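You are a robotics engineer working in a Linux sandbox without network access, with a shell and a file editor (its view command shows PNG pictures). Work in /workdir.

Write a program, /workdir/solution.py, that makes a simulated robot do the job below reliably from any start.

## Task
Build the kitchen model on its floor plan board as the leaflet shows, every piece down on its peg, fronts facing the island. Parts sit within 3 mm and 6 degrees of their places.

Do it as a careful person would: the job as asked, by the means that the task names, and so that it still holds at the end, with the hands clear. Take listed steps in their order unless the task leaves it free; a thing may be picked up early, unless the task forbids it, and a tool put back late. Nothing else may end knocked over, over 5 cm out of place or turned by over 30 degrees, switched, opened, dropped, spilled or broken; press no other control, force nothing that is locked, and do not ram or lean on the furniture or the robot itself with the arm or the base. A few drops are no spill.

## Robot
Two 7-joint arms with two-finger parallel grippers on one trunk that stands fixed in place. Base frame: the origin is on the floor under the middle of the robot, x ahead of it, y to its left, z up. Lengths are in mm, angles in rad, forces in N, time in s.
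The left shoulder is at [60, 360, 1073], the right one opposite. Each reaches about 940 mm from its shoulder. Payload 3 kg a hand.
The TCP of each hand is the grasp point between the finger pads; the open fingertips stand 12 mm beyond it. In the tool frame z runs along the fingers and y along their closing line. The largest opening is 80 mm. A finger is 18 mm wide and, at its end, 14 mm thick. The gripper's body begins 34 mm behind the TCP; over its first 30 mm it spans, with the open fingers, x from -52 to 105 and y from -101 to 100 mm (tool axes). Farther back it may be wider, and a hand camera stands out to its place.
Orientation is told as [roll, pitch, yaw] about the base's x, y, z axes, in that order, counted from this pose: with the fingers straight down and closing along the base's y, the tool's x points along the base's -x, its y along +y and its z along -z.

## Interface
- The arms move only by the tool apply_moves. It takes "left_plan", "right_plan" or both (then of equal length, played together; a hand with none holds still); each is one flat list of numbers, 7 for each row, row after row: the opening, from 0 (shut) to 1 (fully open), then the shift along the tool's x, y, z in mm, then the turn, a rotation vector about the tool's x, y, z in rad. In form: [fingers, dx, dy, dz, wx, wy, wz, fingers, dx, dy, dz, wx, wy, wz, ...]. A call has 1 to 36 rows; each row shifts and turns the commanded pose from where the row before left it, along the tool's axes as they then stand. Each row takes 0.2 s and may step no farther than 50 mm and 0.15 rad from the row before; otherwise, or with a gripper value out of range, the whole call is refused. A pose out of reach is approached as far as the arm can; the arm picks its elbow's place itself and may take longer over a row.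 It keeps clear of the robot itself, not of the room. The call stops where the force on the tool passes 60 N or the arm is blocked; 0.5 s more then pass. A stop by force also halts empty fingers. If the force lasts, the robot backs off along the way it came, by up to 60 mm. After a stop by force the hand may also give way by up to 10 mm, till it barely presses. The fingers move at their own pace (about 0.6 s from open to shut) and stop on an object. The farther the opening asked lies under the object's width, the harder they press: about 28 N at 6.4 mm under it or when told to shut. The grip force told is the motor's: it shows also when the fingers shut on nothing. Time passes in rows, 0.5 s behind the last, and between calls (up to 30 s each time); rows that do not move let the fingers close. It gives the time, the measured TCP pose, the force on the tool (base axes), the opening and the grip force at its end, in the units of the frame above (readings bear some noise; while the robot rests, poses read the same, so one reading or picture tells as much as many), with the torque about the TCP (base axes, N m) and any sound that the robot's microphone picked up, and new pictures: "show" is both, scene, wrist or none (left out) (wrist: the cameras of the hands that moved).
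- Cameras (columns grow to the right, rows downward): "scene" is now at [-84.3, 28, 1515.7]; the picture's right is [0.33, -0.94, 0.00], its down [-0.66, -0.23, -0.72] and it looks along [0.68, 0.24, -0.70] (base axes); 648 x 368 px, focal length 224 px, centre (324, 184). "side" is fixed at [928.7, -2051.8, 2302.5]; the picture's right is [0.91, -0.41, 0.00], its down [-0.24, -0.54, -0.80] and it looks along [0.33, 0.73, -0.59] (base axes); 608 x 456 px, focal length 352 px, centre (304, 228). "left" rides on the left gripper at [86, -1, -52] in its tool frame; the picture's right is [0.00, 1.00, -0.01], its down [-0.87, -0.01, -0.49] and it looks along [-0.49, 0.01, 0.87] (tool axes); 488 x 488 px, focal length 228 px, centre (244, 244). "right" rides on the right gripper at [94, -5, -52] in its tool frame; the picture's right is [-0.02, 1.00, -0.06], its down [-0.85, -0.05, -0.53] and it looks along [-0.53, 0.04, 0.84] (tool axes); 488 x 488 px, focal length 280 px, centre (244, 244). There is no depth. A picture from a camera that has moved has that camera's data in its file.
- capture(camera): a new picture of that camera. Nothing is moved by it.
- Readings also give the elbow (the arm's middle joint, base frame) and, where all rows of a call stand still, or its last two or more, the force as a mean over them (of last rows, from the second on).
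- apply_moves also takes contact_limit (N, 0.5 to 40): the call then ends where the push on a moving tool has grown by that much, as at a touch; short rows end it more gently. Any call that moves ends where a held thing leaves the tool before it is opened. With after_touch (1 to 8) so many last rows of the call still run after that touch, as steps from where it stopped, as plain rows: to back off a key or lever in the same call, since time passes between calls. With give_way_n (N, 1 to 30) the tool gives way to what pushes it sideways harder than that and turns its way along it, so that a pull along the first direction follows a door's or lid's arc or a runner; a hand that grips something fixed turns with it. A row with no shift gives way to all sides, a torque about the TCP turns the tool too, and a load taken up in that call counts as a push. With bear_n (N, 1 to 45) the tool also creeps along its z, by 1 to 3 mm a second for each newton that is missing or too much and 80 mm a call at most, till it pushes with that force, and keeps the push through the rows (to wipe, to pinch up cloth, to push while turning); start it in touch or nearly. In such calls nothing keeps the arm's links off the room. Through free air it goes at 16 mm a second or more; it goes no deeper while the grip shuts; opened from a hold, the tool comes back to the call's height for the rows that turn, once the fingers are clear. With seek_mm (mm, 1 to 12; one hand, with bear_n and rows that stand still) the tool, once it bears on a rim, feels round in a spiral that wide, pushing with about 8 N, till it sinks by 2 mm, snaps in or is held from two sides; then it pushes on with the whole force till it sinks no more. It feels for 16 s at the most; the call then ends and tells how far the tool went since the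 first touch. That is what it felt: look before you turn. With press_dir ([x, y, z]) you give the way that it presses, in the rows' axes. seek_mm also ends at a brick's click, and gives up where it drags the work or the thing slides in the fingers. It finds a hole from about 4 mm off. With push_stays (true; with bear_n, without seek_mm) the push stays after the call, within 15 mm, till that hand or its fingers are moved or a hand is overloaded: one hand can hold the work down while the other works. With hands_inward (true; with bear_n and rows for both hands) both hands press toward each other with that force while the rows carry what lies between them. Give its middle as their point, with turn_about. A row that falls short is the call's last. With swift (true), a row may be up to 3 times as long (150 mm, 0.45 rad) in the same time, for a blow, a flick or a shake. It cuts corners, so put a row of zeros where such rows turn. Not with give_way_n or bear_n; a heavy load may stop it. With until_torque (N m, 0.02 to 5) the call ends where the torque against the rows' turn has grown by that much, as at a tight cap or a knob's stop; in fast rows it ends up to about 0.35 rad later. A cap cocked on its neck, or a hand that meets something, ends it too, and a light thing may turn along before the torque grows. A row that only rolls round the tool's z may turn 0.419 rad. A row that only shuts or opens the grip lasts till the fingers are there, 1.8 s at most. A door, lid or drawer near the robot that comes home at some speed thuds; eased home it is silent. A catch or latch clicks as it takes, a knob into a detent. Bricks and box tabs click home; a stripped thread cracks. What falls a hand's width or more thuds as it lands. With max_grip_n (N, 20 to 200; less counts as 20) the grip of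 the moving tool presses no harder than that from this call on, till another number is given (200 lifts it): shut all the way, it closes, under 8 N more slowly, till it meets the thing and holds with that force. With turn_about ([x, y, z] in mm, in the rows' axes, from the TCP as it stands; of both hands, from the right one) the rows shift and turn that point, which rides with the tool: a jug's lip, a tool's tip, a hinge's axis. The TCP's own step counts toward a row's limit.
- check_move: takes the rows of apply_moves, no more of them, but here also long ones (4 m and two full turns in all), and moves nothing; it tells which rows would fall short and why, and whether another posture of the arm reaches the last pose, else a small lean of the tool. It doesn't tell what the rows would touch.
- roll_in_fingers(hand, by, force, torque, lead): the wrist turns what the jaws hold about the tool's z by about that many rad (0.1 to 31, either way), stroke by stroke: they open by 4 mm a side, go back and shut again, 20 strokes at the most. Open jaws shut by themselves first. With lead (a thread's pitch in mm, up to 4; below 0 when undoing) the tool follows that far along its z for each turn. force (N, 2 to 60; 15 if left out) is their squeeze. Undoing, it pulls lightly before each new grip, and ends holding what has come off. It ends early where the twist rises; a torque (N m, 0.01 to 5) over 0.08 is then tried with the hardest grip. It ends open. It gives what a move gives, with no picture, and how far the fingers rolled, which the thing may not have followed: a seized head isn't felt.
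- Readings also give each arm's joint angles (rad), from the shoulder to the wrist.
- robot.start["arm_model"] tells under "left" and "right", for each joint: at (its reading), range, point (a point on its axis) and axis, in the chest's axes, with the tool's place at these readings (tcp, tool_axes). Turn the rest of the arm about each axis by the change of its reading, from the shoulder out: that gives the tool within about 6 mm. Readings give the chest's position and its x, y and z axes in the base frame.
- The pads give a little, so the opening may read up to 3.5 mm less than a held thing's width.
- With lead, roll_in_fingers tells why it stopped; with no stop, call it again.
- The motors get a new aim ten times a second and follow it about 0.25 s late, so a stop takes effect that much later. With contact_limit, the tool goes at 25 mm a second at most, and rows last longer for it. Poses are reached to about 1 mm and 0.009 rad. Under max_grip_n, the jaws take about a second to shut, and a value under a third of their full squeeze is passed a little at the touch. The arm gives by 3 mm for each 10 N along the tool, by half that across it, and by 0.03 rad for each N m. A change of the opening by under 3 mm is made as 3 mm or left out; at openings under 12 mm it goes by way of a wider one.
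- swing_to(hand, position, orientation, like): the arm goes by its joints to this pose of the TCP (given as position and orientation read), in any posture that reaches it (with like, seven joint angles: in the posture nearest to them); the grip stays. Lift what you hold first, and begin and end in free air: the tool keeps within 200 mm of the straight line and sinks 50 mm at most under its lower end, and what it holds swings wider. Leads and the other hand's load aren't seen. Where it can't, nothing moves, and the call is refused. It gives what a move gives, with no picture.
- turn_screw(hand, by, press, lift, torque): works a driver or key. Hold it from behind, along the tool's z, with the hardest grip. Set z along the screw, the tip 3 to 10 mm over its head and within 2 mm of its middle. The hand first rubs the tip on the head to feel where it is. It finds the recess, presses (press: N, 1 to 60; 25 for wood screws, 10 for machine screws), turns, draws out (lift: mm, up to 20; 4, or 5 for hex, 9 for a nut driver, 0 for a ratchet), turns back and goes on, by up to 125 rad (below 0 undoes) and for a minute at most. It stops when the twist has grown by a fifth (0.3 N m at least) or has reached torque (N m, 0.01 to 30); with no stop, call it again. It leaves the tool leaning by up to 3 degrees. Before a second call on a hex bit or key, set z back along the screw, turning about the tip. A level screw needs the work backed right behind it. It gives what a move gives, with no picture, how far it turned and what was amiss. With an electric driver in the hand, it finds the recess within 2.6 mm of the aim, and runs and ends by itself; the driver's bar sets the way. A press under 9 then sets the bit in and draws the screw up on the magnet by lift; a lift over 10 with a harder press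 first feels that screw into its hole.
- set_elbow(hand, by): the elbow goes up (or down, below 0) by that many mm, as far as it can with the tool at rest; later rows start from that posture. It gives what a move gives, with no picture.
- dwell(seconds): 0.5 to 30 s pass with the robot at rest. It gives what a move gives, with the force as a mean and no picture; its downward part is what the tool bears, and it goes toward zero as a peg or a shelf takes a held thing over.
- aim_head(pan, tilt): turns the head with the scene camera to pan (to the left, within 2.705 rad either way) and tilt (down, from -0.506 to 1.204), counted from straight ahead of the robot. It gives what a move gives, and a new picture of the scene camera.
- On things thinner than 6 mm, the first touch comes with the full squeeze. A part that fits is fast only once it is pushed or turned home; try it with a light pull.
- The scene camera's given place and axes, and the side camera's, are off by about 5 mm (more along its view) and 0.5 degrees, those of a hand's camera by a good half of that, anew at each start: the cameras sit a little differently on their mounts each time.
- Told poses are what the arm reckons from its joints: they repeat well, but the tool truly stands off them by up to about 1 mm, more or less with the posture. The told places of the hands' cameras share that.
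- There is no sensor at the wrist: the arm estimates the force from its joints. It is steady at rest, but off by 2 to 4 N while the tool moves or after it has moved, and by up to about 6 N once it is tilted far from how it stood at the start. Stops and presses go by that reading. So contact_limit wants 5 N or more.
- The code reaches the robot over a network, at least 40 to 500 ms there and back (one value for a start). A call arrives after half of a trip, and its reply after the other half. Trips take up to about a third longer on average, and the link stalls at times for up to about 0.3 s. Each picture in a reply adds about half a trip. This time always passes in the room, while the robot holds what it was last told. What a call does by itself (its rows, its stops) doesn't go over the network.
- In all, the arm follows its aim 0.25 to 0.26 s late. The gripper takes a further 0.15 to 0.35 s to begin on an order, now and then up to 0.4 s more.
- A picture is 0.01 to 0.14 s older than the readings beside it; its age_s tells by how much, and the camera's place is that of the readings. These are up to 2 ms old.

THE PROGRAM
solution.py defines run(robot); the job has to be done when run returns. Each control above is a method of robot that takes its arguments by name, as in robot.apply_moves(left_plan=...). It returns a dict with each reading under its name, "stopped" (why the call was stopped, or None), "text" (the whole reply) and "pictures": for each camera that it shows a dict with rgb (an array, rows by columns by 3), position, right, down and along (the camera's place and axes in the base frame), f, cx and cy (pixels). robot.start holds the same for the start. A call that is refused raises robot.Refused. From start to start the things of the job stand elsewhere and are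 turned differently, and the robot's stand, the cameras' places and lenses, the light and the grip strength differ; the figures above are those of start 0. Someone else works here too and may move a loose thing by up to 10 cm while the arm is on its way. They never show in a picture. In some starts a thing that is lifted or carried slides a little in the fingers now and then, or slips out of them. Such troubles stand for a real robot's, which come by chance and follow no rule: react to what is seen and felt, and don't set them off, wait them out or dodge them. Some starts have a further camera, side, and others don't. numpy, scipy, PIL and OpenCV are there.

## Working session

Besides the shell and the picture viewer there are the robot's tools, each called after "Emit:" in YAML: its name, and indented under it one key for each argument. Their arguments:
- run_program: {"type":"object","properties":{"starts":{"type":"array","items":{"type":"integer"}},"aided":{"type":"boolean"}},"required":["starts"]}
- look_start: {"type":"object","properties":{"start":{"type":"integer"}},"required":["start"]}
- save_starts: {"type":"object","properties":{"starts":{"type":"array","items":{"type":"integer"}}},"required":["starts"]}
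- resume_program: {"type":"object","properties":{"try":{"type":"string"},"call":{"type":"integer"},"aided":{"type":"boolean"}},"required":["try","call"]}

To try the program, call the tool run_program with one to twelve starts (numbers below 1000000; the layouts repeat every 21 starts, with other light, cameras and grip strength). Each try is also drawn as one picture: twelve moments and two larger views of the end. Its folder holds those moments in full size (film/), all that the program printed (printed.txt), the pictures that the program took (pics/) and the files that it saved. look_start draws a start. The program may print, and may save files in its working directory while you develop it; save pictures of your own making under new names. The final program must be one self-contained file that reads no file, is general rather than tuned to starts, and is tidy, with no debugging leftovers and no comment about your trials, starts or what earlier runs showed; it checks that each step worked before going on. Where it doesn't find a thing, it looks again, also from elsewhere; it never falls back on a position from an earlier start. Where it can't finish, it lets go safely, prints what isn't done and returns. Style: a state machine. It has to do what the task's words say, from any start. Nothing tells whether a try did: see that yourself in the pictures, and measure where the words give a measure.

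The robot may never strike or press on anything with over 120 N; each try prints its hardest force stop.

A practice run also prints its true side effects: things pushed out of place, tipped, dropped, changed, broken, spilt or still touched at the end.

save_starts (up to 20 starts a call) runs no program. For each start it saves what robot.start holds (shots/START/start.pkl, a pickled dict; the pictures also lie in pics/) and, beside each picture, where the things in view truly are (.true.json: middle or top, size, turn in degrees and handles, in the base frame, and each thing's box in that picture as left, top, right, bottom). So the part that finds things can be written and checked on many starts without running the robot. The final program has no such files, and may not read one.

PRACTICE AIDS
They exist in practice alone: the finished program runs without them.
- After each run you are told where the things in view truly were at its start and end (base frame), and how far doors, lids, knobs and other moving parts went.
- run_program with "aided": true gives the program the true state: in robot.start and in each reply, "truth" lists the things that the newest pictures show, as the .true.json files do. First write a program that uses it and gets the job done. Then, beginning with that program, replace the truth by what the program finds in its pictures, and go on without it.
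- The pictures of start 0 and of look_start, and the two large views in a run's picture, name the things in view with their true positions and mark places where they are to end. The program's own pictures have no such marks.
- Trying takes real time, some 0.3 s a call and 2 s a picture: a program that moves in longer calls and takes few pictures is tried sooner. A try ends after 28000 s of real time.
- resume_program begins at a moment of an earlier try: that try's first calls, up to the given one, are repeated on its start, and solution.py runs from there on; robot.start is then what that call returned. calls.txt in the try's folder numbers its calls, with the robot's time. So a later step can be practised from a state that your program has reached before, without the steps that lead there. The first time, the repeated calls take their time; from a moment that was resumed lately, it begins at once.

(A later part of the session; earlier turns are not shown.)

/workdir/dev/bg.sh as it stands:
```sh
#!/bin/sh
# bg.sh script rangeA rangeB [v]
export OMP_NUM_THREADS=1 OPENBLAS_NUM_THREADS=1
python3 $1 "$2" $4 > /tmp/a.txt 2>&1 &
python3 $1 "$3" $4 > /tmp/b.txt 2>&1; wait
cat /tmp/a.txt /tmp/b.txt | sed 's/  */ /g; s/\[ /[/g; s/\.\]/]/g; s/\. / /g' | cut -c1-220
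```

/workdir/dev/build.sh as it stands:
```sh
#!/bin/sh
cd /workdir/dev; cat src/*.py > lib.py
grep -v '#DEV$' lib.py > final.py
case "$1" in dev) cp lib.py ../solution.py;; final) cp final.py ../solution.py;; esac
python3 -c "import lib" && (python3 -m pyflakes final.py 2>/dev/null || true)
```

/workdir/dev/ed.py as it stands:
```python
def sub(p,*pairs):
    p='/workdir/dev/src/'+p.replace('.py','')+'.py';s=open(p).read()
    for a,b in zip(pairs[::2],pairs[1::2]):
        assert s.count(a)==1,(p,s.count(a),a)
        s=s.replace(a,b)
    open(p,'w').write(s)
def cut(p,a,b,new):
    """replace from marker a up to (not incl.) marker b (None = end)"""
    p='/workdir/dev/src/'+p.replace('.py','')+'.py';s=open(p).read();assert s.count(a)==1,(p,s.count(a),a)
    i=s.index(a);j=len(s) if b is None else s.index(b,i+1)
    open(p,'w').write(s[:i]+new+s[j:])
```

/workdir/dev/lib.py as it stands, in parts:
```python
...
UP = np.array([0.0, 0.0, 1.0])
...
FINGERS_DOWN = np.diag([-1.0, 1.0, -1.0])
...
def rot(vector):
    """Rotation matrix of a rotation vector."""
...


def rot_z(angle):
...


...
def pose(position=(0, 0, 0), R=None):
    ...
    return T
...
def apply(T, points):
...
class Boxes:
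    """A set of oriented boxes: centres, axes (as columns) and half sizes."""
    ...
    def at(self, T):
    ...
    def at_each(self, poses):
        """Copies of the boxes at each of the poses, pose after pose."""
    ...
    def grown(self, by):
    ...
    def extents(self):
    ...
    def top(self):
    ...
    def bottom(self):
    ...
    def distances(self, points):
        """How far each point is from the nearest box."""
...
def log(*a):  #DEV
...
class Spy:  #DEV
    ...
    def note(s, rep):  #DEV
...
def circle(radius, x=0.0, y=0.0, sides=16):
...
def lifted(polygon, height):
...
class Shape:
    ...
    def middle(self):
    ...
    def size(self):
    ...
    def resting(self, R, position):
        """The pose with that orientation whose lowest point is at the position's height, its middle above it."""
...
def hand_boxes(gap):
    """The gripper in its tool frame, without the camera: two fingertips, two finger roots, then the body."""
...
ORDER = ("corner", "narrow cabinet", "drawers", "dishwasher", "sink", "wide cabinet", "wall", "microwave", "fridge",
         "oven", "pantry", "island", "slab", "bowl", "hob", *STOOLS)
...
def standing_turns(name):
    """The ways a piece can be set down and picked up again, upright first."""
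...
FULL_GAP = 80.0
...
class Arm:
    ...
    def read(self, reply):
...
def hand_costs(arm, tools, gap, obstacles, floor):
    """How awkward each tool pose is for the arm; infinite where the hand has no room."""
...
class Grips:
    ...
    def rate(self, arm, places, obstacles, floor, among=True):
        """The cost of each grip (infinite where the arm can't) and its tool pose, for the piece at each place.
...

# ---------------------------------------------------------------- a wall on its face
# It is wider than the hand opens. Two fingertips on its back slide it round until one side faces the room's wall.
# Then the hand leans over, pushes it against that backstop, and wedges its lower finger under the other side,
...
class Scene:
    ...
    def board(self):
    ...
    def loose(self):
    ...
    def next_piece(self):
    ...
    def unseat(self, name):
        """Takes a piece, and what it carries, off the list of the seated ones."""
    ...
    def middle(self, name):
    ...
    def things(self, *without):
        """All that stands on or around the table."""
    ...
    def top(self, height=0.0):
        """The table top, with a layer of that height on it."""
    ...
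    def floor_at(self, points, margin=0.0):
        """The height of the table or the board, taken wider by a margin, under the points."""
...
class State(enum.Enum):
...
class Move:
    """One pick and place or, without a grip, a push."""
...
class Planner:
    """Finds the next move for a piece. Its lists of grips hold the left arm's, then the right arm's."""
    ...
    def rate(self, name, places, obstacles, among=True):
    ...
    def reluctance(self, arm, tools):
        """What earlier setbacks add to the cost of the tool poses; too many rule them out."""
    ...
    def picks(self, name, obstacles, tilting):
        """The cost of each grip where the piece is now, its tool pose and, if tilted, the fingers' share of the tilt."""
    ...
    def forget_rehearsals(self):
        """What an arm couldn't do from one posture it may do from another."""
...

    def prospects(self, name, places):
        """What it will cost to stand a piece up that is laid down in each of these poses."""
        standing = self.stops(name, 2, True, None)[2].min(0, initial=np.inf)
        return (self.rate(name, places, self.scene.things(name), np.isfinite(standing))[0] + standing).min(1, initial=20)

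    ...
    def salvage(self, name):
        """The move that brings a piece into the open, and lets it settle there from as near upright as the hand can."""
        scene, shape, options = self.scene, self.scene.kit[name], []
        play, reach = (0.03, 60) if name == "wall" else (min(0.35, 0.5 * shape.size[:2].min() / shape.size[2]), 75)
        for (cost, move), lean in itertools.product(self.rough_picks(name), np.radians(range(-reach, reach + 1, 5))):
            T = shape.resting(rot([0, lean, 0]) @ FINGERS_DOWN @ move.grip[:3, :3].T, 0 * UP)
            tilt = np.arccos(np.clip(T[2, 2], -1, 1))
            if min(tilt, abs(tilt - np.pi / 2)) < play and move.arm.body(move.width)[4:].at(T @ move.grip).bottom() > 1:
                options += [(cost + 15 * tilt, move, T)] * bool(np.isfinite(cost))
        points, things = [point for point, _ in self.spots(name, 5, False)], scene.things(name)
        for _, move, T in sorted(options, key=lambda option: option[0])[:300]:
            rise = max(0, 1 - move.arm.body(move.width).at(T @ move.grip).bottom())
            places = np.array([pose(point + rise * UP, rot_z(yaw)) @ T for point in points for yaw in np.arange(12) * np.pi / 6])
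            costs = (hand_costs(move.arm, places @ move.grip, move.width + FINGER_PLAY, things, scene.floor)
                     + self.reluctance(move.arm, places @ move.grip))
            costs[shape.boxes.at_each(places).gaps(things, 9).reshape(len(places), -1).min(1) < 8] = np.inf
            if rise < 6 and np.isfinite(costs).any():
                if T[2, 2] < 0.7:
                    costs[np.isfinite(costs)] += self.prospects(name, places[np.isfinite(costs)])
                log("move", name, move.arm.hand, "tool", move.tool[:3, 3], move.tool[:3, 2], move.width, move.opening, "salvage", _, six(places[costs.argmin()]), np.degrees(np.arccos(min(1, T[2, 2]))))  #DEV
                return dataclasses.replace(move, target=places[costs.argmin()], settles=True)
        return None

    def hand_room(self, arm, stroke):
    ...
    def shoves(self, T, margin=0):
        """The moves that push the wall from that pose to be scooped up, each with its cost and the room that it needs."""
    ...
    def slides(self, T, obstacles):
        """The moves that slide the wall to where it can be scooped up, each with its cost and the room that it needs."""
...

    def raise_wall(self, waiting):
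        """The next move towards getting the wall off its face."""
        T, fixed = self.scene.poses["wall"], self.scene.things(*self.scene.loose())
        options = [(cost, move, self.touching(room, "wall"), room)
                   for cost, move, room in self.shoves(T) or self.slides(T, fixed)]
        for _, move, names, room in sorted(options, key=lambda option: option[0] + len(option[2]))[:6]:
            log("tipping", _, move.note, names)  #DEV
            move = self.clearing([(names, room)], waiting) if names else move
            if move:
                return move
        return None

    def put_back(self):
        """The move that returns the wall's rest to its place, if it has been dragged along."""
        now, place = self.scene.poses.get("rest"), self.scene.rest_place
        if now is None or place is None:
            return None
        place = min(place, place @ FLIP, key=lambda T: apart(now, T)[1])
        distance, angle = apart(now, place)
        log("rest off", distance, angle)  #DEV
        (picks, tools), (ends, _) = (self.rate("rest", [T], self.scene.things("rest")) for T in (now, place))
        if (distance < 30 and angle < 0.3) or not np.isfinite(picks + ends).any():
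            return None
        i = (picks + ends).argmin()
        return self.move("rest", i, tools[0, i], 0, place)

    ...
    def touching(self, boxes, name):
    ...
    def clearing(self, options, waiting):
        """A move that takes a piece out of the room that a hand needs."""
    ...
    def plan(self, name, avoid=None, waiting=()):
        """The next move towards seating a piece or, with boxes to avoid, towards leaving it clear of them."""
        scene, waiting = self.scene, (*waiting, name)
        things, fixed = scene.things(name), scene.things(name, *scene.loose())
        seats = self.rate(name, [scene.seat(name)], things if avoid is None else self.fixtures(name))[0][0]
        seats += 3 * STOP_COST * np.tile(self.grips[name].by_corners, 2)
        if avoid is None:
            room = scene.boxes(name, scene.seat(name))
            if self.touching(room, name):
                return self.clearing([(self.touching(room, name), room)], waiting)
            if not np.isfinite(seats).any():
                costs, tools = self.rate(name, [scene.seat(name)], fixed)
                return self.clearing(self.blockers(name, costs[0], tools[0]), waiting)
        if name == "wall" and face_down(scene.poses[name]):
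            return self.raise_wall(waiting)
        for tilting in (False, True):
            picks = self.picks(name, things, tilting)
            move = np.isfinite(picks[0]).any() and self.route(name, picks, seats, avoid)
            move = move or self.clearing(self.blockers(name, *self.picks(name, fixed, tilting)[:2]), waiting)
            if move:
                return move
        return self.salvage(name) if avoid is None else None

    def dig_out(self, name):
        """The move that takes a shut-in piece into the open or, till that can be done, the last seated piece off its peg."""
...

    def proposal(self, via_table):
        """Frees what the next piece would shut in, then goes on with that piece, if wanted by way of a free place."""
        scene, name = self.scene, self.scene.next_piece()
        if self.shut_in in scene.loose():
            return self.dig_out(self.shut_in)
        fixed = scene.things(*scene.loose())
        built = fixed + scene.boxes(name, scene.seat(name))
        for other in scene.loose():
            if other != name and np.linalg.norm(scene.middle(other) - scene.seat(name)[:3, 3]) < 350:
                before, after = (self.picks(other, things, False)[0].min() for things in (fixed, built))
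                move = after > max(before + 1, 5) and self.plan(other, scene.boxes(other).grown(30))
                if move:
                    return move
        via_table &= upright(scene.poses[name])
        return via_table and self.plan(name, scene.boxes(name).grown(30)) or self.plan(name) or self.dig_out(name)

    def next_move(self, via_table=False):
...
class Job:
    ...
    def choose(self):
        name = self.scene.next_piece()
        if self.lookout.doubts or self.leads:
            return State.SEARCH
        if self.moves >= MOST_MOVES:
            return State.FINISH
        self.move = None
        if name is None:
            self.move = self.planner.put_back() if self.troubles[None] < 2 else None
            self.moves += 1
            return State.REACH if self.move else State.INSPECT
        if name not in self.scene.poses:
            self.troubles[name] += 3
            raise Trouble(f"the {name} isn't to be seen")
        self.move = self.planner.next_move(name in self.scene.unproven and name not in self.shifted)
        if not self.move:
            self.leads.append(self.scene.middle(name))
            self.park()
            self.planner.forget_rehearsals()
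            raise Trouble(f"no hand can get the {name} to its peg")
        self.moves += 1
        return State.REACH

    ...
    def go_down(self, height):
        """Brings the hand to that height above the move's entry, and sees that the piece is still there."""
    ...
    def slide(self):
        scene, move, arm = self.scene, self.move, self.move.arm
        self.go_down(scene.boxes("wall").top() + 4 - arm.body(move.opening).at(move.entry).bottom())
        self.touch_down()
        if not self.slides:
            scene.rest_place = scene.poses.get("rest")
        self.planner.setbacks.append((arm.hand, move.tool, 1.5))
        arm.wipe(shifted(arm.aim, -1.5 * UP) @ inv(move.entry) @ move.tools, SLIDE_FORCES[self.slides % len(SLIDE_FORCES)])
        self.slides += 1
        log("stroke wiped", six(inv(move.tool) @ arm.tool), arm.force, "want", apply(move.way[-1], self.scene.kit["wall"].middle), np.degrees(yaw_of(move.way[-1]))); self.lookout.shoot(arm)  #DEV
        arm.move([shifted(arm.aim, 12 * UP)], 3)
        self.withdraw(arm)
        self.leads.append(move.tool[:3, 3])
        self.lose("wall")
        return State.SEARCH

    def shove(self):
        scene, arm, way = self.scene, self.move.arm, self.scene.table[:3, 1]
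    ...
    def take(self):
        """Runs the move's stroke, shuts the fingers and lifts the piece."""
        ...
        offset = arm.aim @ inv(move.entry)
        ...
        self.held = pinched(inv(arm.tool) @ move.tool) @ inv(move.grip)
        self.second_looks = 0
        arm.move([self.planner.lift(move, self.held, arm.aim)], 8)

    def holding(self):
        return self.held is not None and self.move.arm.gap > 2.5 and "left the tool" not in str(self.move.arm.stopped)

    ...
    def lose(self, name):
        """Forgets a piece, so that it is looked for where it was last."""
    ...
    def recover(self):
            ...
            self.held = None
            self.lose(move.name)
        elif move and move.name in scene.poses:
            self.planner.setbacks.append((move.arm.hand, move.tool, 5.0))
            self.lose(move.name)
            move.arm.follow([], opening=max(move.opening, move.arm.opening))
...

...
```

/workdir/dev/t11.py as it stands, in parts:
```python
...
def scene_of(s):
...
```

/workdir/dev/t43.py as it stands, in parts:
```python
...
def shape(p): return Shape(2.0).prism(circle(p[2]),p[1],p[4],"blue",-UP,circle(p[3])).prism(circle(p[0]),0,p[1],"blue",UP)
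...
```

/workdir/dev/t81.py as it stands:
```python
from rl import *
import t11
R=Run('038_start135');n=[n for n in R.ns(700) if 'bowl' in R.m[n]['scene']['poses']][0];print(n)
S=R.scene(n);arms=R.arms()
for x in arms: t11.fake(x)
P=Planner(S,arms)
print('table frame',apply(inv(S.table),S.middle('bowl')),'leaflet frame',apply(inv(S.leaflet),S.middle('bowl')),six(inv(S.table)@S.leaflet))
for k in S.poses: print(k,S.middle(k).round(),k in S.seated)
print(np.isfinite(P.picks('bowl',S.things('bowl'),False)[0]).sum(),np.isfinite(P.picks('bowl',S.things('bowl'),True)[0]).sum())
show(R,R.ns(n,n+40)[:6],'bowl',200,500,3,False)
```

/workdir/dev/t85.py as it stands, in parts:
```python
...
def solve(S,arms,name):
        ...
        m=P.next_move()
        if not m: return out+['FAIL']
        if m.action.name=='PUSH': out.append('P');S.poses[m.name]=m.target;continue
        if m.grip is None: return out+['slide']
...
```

```bash
cd /workdir/dev; cat > t89.py <<'E'
from t85 import *
LOG[0]=open('/dev/null','w')
for s in (16,9):
  S,arms=scene_of(s);P=Planner(S,arms);print(S.scale)
  for name in ('hob','slab','bowl','left stool','island','drawers','wall'):
    g=P.grips[name];sets=[]
    for R in standing_turns(name):
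        pl=[S.kit[name].resting(rot_z(y)@R,np.array([500,150,S.floor])) for y in np.arange(12)*np.pi/6]
        sets.append(np.isfinite(P.rate(name,pl,Boxes())[0]).any(0))
    print(name,[[int((a&b).sum()) for b in sets] for a in sets])
E
python3 t89.py
```

```text
0.9299789306070742
hob [[80, 0, 0], [0, 152, 0], [0, 0, 80]]
slab [[40, 0], [0, 24]]
bowl [[20, 0, 0], [0, 0, 0], [0, 0, 20]]
left stool [[28, 0, 0], [0, 48, 0], [0, 0, 28]]
island [[288, 0, 0, 52], [0, 512, 0, 104], [0, 0, 256, 52], [52, 104, 52, 800]]
drawers [[320, 3, 3, 0, 0, 0], [3, 256, 0, 3, 0, 0], [3, 0, 256, 3, 0, 0], [0, 3, 3, 280, 0, 0], [0, 0, 0, 0, 120, 0], [0, 0, 0, 0, 0, 120]]
wall [[348, 0, 0, 71, 71], [0, 320, 0, 70, 70], [0, 0, 120, 19, 19], [71, 70, 19, 390, 0], [71, 70, 19, 0, 390]]
1.0806808755589656
hob [[160, 0, 0], [0, 736, 0], [0, 0, 160]]
slab [[58, 0], [0, 24]]
bowl [[22, 0, 0], [0, 0, 0], [0, 0, 22]]
left stool [[84, 4, 0], [4, 96, 0], [0, 0, 28]]
island [[232, 0, 0, 60], [0, 416, 0, 120], [0, 0, 208, 60], [60, 120, 60, 768]]
drawers [[776, 8, 8, 0, 6, 6], [8, 516, 0, 8, 0, 0], [8, 0, 516, 8, 0, 0], [0, 8, 8, 616, 6, 6], [6, 0, 0, 6, 516, 0], [6, 0, 0, 6, 0, 516]]
wall [[298, 0, 0, 66, 66], [0, 274, 0, 68, 68], [0, 0, 120, 20, 20], [66, 68, 20, 372, 0], [66, 68, 20, 0, 372]]
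```

```bash
cd /workdir/dev; grep -n "def hand_boxes" -A22 src/10_shapes.py; grep -n "def resting" -A10 src/10_shapes.py; grep -n "def upright" -A4 src/*.py; grep -n "def sag_of" -A8 src/*.py; grep -n "def fit_slide" -A42 src/*.py | cut -d- -f3- | cut -c1-170
```

```text
160:def hand_boxes(gap):
161-    """The gripper in its tool frame, without the camera: two fingertips, two finger roots, then the body."""
162-    half = gap / 2
163-    fingers = [(-9, 9, side * half, side * (half + 14.5), -8, 12) for side in (-1, 1)]
164-    roots = [(-11, 11, side * (half + 7), side * (half + 27), -34, -8) for side in (-1, 1)]
165-    return Boxes.spanning(*fingers, *roots, (-22, 22, -104, 103, -65, -34), (-30, 30, -106, 103, -125, -65),
166-                          (-53, -22, -16, 16, -82, -45), (-44, 44, -44, 44, -310, -105), (-72, 0, -76, 76, -158, -112))
167-
168-
169-def pads_shape():
170-    """The dark pads of the fully open fingers, in the tool frame."""
171-    shape = Shape(1.5)
172-    for side in (-1, 1):
173-        shape.prism(rectangle(16.3, 8.9, 0, 44.25 * side), -5.1, 10.6, "dark", upper=rectangle(16.3, 10.5, 0, 45.03 * side))
174-    return shape
175-
176-
177-def hand_screen(gap):
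178-    """What the gripper hides from its own camera."""
179-    return hand_boxes(gap)[:5].grown(2.5)
72:    def resting(self, R, position):
73-        """The pose with that orientation whose lowest point is at the position's height, its middle above it."""
74-        offset = R @ self.middle
75-        offset[2] = (self.hull @ R[2]).min()
76-        return pose(position - offset, R)
77-
78-    def edge(self, a, b, faces, tone):
79-        """Adds an edge between two faces (normal, middle); a face with a zero normal never counts."""
80-        faces = sorted(faces, key=lambda face: not face[0].any())
81-        count = max(1, int(round(np.linalg.norm(b - a) / self.spacing)))
82-        tangent = unit(b - a)
src/35_hunt.py:19:def upright(T):
src/35_hunt.py-20-    return T[2, 2] > 0.99
src/35_hunt.py-21-
src/35_hunt.py-22-
src/35_hunt.py-23-def settle(shots, name, shape, guess, blockers):
src/35_hunt.py:117:def sag_of(shape, held, down):
src/35_hunt.py-118-    """How far a held piece can slide that way (in the tool frame) and still be between the pads."""
src/35_hunt.py-119-    return np.clip(8 - np.min(apply(held, shape.hull) @ down), 0, 30)
src/35_hunt.py-120-
src/35_hunt.py-121-
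src/35_hunt.py-122-def fit_slide(shot, shape, held, blockers, pick, tipped=False, suspected=False):
src/35_hunt.py-123-    """The pose of a held piece in the tool frame if the shot clearly shows that it has slid, else None.
src/35_hunt.py-124-
src/35_hunt.py-125-    It slides downwards, as the hand stands now or as it has stood since the pick.
src/35_hunt.py:122:def fit_slide(shot, shape, held, blockers, pick, tipped=False, suspected=False):
    """The pose of a held piece in the tool frame if the shot clearly shows that it has slid, else None.

    It slides downwards, as the hand stands now or as it has stood since the pick.
    A piece that was tipped into the grip may also be jammed askew between the pads.
    """
    ends = unit(-np.array([shot.tool[2, :3], pick[2, :3]]) * [1, 0, 1])
    downs = unit(np.linspace(*ends, 1 + round(2 * np.linalg.norm(ends[1] - ends[0]))))
    bulk = ramp(shape.size.max(), 20, 35)       # a very small piece shows only how far it has dropped
    aside = 0.8 + 2.2 * bulk

    def fitted(shift, turn, spread, reaches, skew=0.0):
        guess = shot.tool @ pose(R=rot([skew, bulk * turn, 0])) @ shifted(held, shift)
        return fit_pose([shot], shape, guess, blockers, spread, reaches, shot.tool)

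    def likelihood(fit):
        change = inv(shot.tool) @ fit @ inv(held)
        drop = max(0, *downs @ change[:3, 3])
        return (merit_of([shot], shape, fit, blockers) - (np.sum(change[:3, 3] ** 2) - drop ** 2) / (8 * aside) ** 2
                - min(drop, 8) / 250 - (apart(change, np.eye(4))[1] / 1.5) ** 2)

    starts = [(np.zeros(3), turn) for turn in (0, -0.15, 0.15, -0.3, 0.3)]
    starts += [(drop * down, turn) for down in downs for drop in np.arange(5, sag_of(shape, held, down), 6)
               for turn in (0, -0.2, 0.2)]
    kept = fitted(*starts[0], [0.3, 0.3, 0.3, 0.002, 0.004, 0.002], (3, 2, 1.5))
    spread = [aside, 0.3 + 0.7 * tipped, 3, 0.002 + 0.05 * tipped, bulk / 10, 0.002]
    slid = max([kept] + [fitted(*start, spread, (12, 8, 5, 3, 1.5), skew) for start in starts
                         for skew in ((0, -0.1, 0.1) if tipped else (0,))], key=likelihood)
    before, after = (merit_of([shot], shape, fit, blockers, True) for fit in (kept, slid))
    now = inv(shot.tool) @ slid if tipped else pinched(inv(shot.tool) @ slid @ inv(held)) @ held
    moved = np.linalg.norm(apply(now, shape.hull) - apply(held, shape.hull), axis=1).max()
    log("held", before, six(inv(shot.tool) @ kept @ inv(held)), after, six(now @ inv(held)), moved)  #DEV
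    fit_slide.last = before, after, moved, now  #DEV
    gain = (0.1 + min(moved, 12) / 100) * (0.4 if suspected else 1)
    return now if moved > 1.8 and after > max(before + gain, 0.45) else None


class Search:
    """Looks for pieces in a set of shots, wherever these show nothing that is known already."""

    STEP, MARGIN = 2.5, 60

    def __init__(self, shots, scene, fallen):
```

```bash
cd /workdir/dev; diff -r src_038 src
```

```text
diff -r src_038/40_arm.py src/40_arm.py
12a13
> LEAST_PITCH = 0.04              # of the upper arm off the vertical, for the elbow to be swung
239c240
<                 found.append(q)
---
>                 found += [q] * bool(abs(q[1]) > LEAST_PITCH)
277a279,281
>                 passed = passed[:-1][:len(way)]
>                 while passed and abs(passed[-1][1]) < 2 * LEAST_PITCH:
>                     passed.pop()
279,280c283,284
<             count = min(len(best[1]) - 1, len(way))
<             if count < 1:
---
>             count = len(best[1])
>             if not count:
282c286
<             joints = best[1][count - 1]
---
>             joints = best[1][-1]
335a340
>             before = self.joints
340c345
<             if leg and not self.confirms(leg):
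---
>             if not (self.confirms(leg) if leg else through or max(abs(self.joints - before)) > 0.05):
diff -r src_038/65_plan.py src/65_plan.py
54a55
>         self.shut_in = None     # the piece for whose sake seated ones are being taken off
133,134c134,135
<     def stops(self, name, count, among, avoid):
<         """Places to stand a piece at, the cost of each, and the cost of each grip there."""
---
>     def stops(self, name, count, among, avoid, lying_too=False):
>         """Places to set a piece down at, the cost of each, and the cost of each grip there."""
136c137
<         for turned, cost in self.places(name, [np.eye(3)], count, avoid):
---
>         for turned, cost in self.places(name, standing_turns(name)[:None if lying_too else 1], count, avoid):
149c150
<             places, extras, table = self.stops(name, count, among, avoid)
---
>             places, extras, table = self.stops(name, count, among, avoid, among is True and not upright(self.scene.poses[name]))
450a452,459
>     def dig_out(self, name):
>         """The move that takes a shut-in piece into the open or, till that can be done, the last seated piece off its peg."""
>         scene = self.scene
>         around = scene.boxes("board")[:1].grown(40) + scene.boxes(name).grown(110)
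>         move = self.shut_in and (self.plan(name, around) or self.salvage(name))
>         self.shut_in = name if move or np.isfinite(self.picks(name, scene.things(*ORDER), True)[0]).any() else None
>         return move or self.shut_in and scene.seated and self.plan(max(scene.seated, key=ORDER.index), around, (name,))
> 
453a463,464
>         if self.shut_in in scene.loose():
>             return self.dig_out(self.shut_in)
463c474
<         return via_table and self.plan(name, scene.boxes(name).grown(30)) or self.plan(name)
---
>         return via_table and self.plan(name, scene.boxes(name).grown(30)) or self.plan(name) or self.dig_out(name)
```

```bash
cd /workdir/dev; python3 - <<'E'
from ed import *
sub('50_grips','''# ---------------------------------------------------------------- a wall on its face
''','''def pressing_tools(point, finger):
    """Tool poses that put the tip of an open finger (-1 or 1), or both tips shut (0), on a point."""
    return np.array([pose(point, rot_z(heading) @ rot([0, lean, 0]) @ FINGERS_DOWN)
                     @ pose((9 * np.sign(lean), -finger * (FULL_GAP / 2 + 6), -12))
                     for heading in np.radians(np.arange(0, 360, 15)) for lean in (0.3, 0, -0.3, -0.6, -0.9, -1.15)])


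# ---------------------------------------------------------------- a wall on its face
''')
cut('65_plan','    def dig_out(self, name):','    def proposal(','''    def dig_out(self, name):
        """The move that takes a shut-in piece into the open or, till that can be done, the last seated piece off its peg."""
        scene = self.scene
        around = scene.boxes("board")[:1].grown(40) + scene.boxes(name).grown(110)
        return (self.plan(name, around) or self.salvage(name) or self.first_free(self.draws(name), (name,))
                or scene.seated and self.plan(max(scene.seated, key=ORDER.index), around, (name,)))

''')
cut('65_plan','    def raise_wall(self, waiting):','    def put_back(','''    def draws(self, name):
        """The moves that draw a piece by a fingertip to where it can be taken, each with its cost and the room it needs."""
        scene, T, boxes, ways, options = self.scene, self.scene.poses[name], self.scene.boxes(name), [], []
        fixed, highest = scene.things(*scene.loose()), np.argmax(boxes.centres[:, 2] + boxes.extents()[:, 2])
        for shift in lifted(np.vstack([circle(length, sides=16) for length in (35, 75, 130)]), 0) @ scene.board[:3, :3].T:
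            way = np.array([pose(share * shift) for share in np.linspace(0, 1, 6)])
            ends = np.array([scene.middle(name), scene.middle(name) + shift])
            if (boxes.grown(-2).at_each(way).gap(fixed + boxes[:0], 1) >= min(boxes.grown(-2).gap(fixed), 0.5)
                    and not np.ptp(scene.floor_at(ends)) and scene.top(200).grown(-25).distances(ends[1:] + 25 * UP) == 0):
                ways.append((way, self.rate(name, [way[-1] @ T], fixed)[0].min() + np.linalg.norm(shift) / 100))
        for arm, finger in itertools.product(self.arms, (0, -1, 1)):
            gap, tools = FULL_GAP * abs(finger), pressing_tools((*boxes.centres[highest, :2], boxes.top()), finger)
            tools = tools[np.isfinite(hand_costs(arm, tools, gap, fixed + boxes.at(pose(-2 * UP)), scene.floor))]
            for way, later in ways if len(tools) else ():
                strokes = way @ tools[:, None]
                costs = hand_costs(arm, strokes.reshape(-1, 4, 4), gap, fixed, scene.floor).reshape(len(tools), -1).max(1)
                costs += later + self.reluctance(arm, strokes[:, -1])
                move = Move(State.SLIDE, name, arm, [(tool, gap) for tool in strokes[costs.argmin()]])
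                move.note = "draw", finger, way[-1][:2, 3], round(later, 1), move.tool[:3, 2]; move.way = way @ T  #DEV
                options.append((costs.min(), move, boxes.at_each(way) + self.hand_room(arm, move.stroke)))
        return [option for option in options if np.isfinite(option[0])]

    def first_free(self, options, waiting):
        """The best of some pushes, or the move that clears the room for it."""
        options = [(cost, move, self.touching(room, move.name), room) for cost, move, room in options]
        for _, move, names, room in sorted(options, key=lambda option: option[0] + len(option[2]))[:6]:
            log("tipping", _, move.note, names)  #DEV
            move = self.clearing([(names, room)], waiting) if names else move
            if move:
                return move
        return None

''')
sub('65_plan','''            return self.raise_wall(waiting)
''','''            return self.first_free(self.shoves(scene.poses[name]) or self.slides(scene.poses[name], fixed), waiting)
''',
'''        return self.salvage(name) if avoid is None else None
''','''        return avoid is None and (self.salvage(name) or self.first_free(self.draws(name), waiting))
''',
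''' or self.plan(name) or self.dig_out(name)
''',''' or self.plan(name)
''','fixed + boxes[:0], 1','fixed, 1',
'''    def prospects(self''','''    def is_shut_in(self, name):
        """Whether it is the seated pieces that keep the hands from a piece."""
        bare, built = (self.picks(name, self.scene.things(*gone), False)[0].min() for gone in (ORDER, self.scene.loose()))
        return np.isfinite(bare) and not np.isfinite(built)

    def prospects(self''',
'''        play, reach = (0.03, 60) if name == "wall" else (min(0.35, 0.5 * shape.size[:2].min() / shape.size[2]), 75)
''','''        flatness = shape.size[:2].min() / shape.size[2]
        play, reach = (0.03, 60) if name == "wall" else (0.55 * np.arctan(flatness), 75)
''',
'''            if min(tilt, abs(tilt - np.pi / 2)) < play and move''','''            steady = tilt < play or abs(tilt - np.pi / 2) < min(play, 0.35) if flatness < 2 else tilt < 1.7
            if steady and move''')
sub('70_job','''            self.planner.forget_rehearsals()
''','''            self.planner.forget_rehearsals()
            self.planner.shut_in = name if self.troubles[name] < 6 and self.planner.is_shut_in(name) else None
''',
'''        self.go_down(scene.boxes("wall").top() + 4''','''        self.go_down(scene.boxes(move.name).top() + 4''',
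'''        if not self.slides:
''','''        if scene.rest_place is None:
''',
'''self.scene.kit["wall"].middle), np.degrees''','''self.scene.kit[move.name].middle), np.degrees''',
'''        self.lose("wall")
        return State.SEARCH

    def shove''','''        self.lose(move.name)
        return State.SEARCH

    def shove''',
'''        self.second_looks = 0
        arm.move([self.planner.lift''','''        self.second_looks = 0
        self.scene.unseat(name)
        if self.planner.shut_in == name:
            self.planner.shut_in = None
        arm.move([self.planner.lift''')
s=open('t85.py').read()
s=s.replace("""        if not m: return out+['FAIL']
""","""        if not m and 'DIG' not in out and P.is_shut_in(S.next_piece()): P.shut_in=S.next_piece();P.forget_rehearsals();out.append('DIG');continue
        if not m: return out+['FAIL']
""").replace("if m.action.name=='PUSH': out.append('P');S.poses[m.name]=m.target;continue","if m.grip is None and m.note[0]=='draw': out.append('DRAW');S.poses[m.name]=m.way[-1];continue")
open('t85.py','w').write(s)
E
sh build.sh; python3 -c "
from lib import *
for f in (0,1):
  for T in pressing_tools((0,0,0),f)[:6]: print(T[:3,2].round(2),hand_boxes(80*f)[:2].at(T).bottom().round(2),apply(T,(86,0,-52)).round())
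"; sh bg.sh t85.py "[115,217,235,277,295,310]" "[359,419,481,561,574]" v | sed "s/'//g; s/tbl.*up/up/; s/wall [0-9]* leaf.*near [0-9]*//"; cat >> t81.py <<'E'
m=P.next_move();print(m and m.action)
E
python3 t81.py | tail -3
```

```text
[-0.3   0.   -0.96] 0.0 [-72.   0.  89.]
[ 0.  0. -1.] 0.0 [-86.   0.  64.]
[ 0.3   0.   -0.96] 0.0 [-92.   0.  38.]
[ 0.56  0.   -0.83] 0.0 [-100.    0.    9.]
[ 0.78  0.   -0.62] 0.0 [-98.   0. -21.]
[ 0.91  0.   -0.41] 0.0 [-90.   0. -44.]
[-0.3   0.   -0.96] 0.0 [-72. -46.  89.]
[ 0.  0. -1.] 0.0 [-86. -46.  64.]
[ 0.3   0.   -0.96] 0.0 [-92. -46.  38.]
[ 0.56  0.   -0.83] 0.0 [-100.  -46.    9.]
[ 0.78  0.   -0.62] 0.0 [-98. -46. -21.]
[ 0.91  0.   -0.41] 0.0 [-90. -46. -44.]
115 L 14 pantry 10 [1000 198 746] up [0 -1 0]  rest [FAIL] 4
217 L 16 hob 14 [710 -157 754] up [0 0 -1]  bowl [left, S95, S95, S95, S95, S95, S95, S95, S95, S95, S95, S95, S95, S95, S95, S95, S95
235 L 15 microwave 7 [733 370 753] up [0 -1 0]  bowl [DRAW, micr, ok] 5
277 L 3 microwave 7 [912 248 751] up [-1 0 0]  oven [FAIL] 4
295 L 4 narrow cabinet 1 [305 605 752] up [0 -1 0]  bowl [FAIL] 6
310 L 3 microwave 7 [1004 370 735] up [0 0 1]  bowl [FAIL] 5
310 {DFAIL: 3, DLOOP: 1, Dok: 1, MFAIL: 1} 183
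359 L 10 wall 6 [439 447 753] up [0 -1 0]  bowl [DRAW, wall, wall, ok] 12
419 L 17 right stool 16 [498 63 777] up [0 0 -1]  slab [DRAW, S100, S0, ok] 22
481 L 13 bowl 13 [507 24 768] up [0 1 0]  fridge [DIG, UN, slab, UN, isla, UN, pant, UN, oven, UN, frid, UN, micr, S0, +, +, +, +, +,
561 L 5 pantry 10 [875 162 760] up [0 1 0]  oven [FAIL] 4
574 L 5 microwave 7 [1000 374 732] up [0 0 1]  bowl [FAIL] 5
574 {Dok: 3, DFAIL: 1, MFAIL: 1} 60
0 0
tipping 1.562 ('draw', 1, array([-46.94, -58.49]), np.float64(0.8), array([ 0.,  0., -1.])) ()
State.SLIDE
```

```bash
cd /workdir/dev; ls; wc -l src/*
```

```text
a.py
base.py
bg.sh
build.sh
collect.py
crops.py
ds.py
dv.py
e.py
ed.py
ends.py
ev.sh
exp1.py
exp2.py
exp3.py
exp4.py
exp5.py
exp6.py
exp7.py
exp8.py
expbase.py
faces.py
final.py
final_026.py
fitboard.py
hv.py
ik1.py
lay.py
ld.py
leaf.py
lib.py
mk7.py
mos.py
old_hunt.py
ortho0.py
p2.sh
p3.sh
par.sh
pf.py
probe.py
rf.sh
rl.py
s2.sh
seg.sh
sm.py
src
src_014
src_017
src_018
src_020
src_022
src_024
src_025
src_026
src_037
src_038
sv.py
t1.py
t10.py
t10b.py
t11.py
t12.py
t13.py
t14.py
t15.py
t16.py
t17.py
t18.py
t19.py
t2.py
t20.py
t21.py
t22.py
t23.py
t24.py
t25.py
t25b.py
t26.py
t27.py
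t28.py
t29.py
t3.py
t30.py
t31.py
t32.py
t33.py
t34.py
t35.py
t36.py
t4.py
t40.py
t41.py
t42.py
t43.py
t44.py
t45.py
t46.py
t47.py
t48.py
t49.py
t49s.py
t5.py
t6.py
t60.py
t61.py
t62.py
t63.py
t64.py
t65.py
t66.py
t67.py
t68.py
t69.py
t7.py
t70.py
t71.py
t72.py
t73.py
t74.py
t75.py
t76.py
t77.py
t78.py
t8.py
t80.py
t81.py
t82.py
t83.py
t84.py
t85.py
t86.py
t87.py
t88.py
t89.py
t9.py
tp.py
tq.py
tr.py
v1.py
viz.py
   196 src/00_head.py
    46 src/01_dev.py
   179 src/10_shapes.py
   149 src/15_model.py
   316 src/20_edges.py
   127 src/30_find.py
   312 src/35_hunt.py
   448 src/40_arm.py
   232 src/50_grips.py
   105 src/60_scene.py
   198 src/62_lookout.py
   512 src/65_plan.py
   457 src/70_job.py
  3277 total
```

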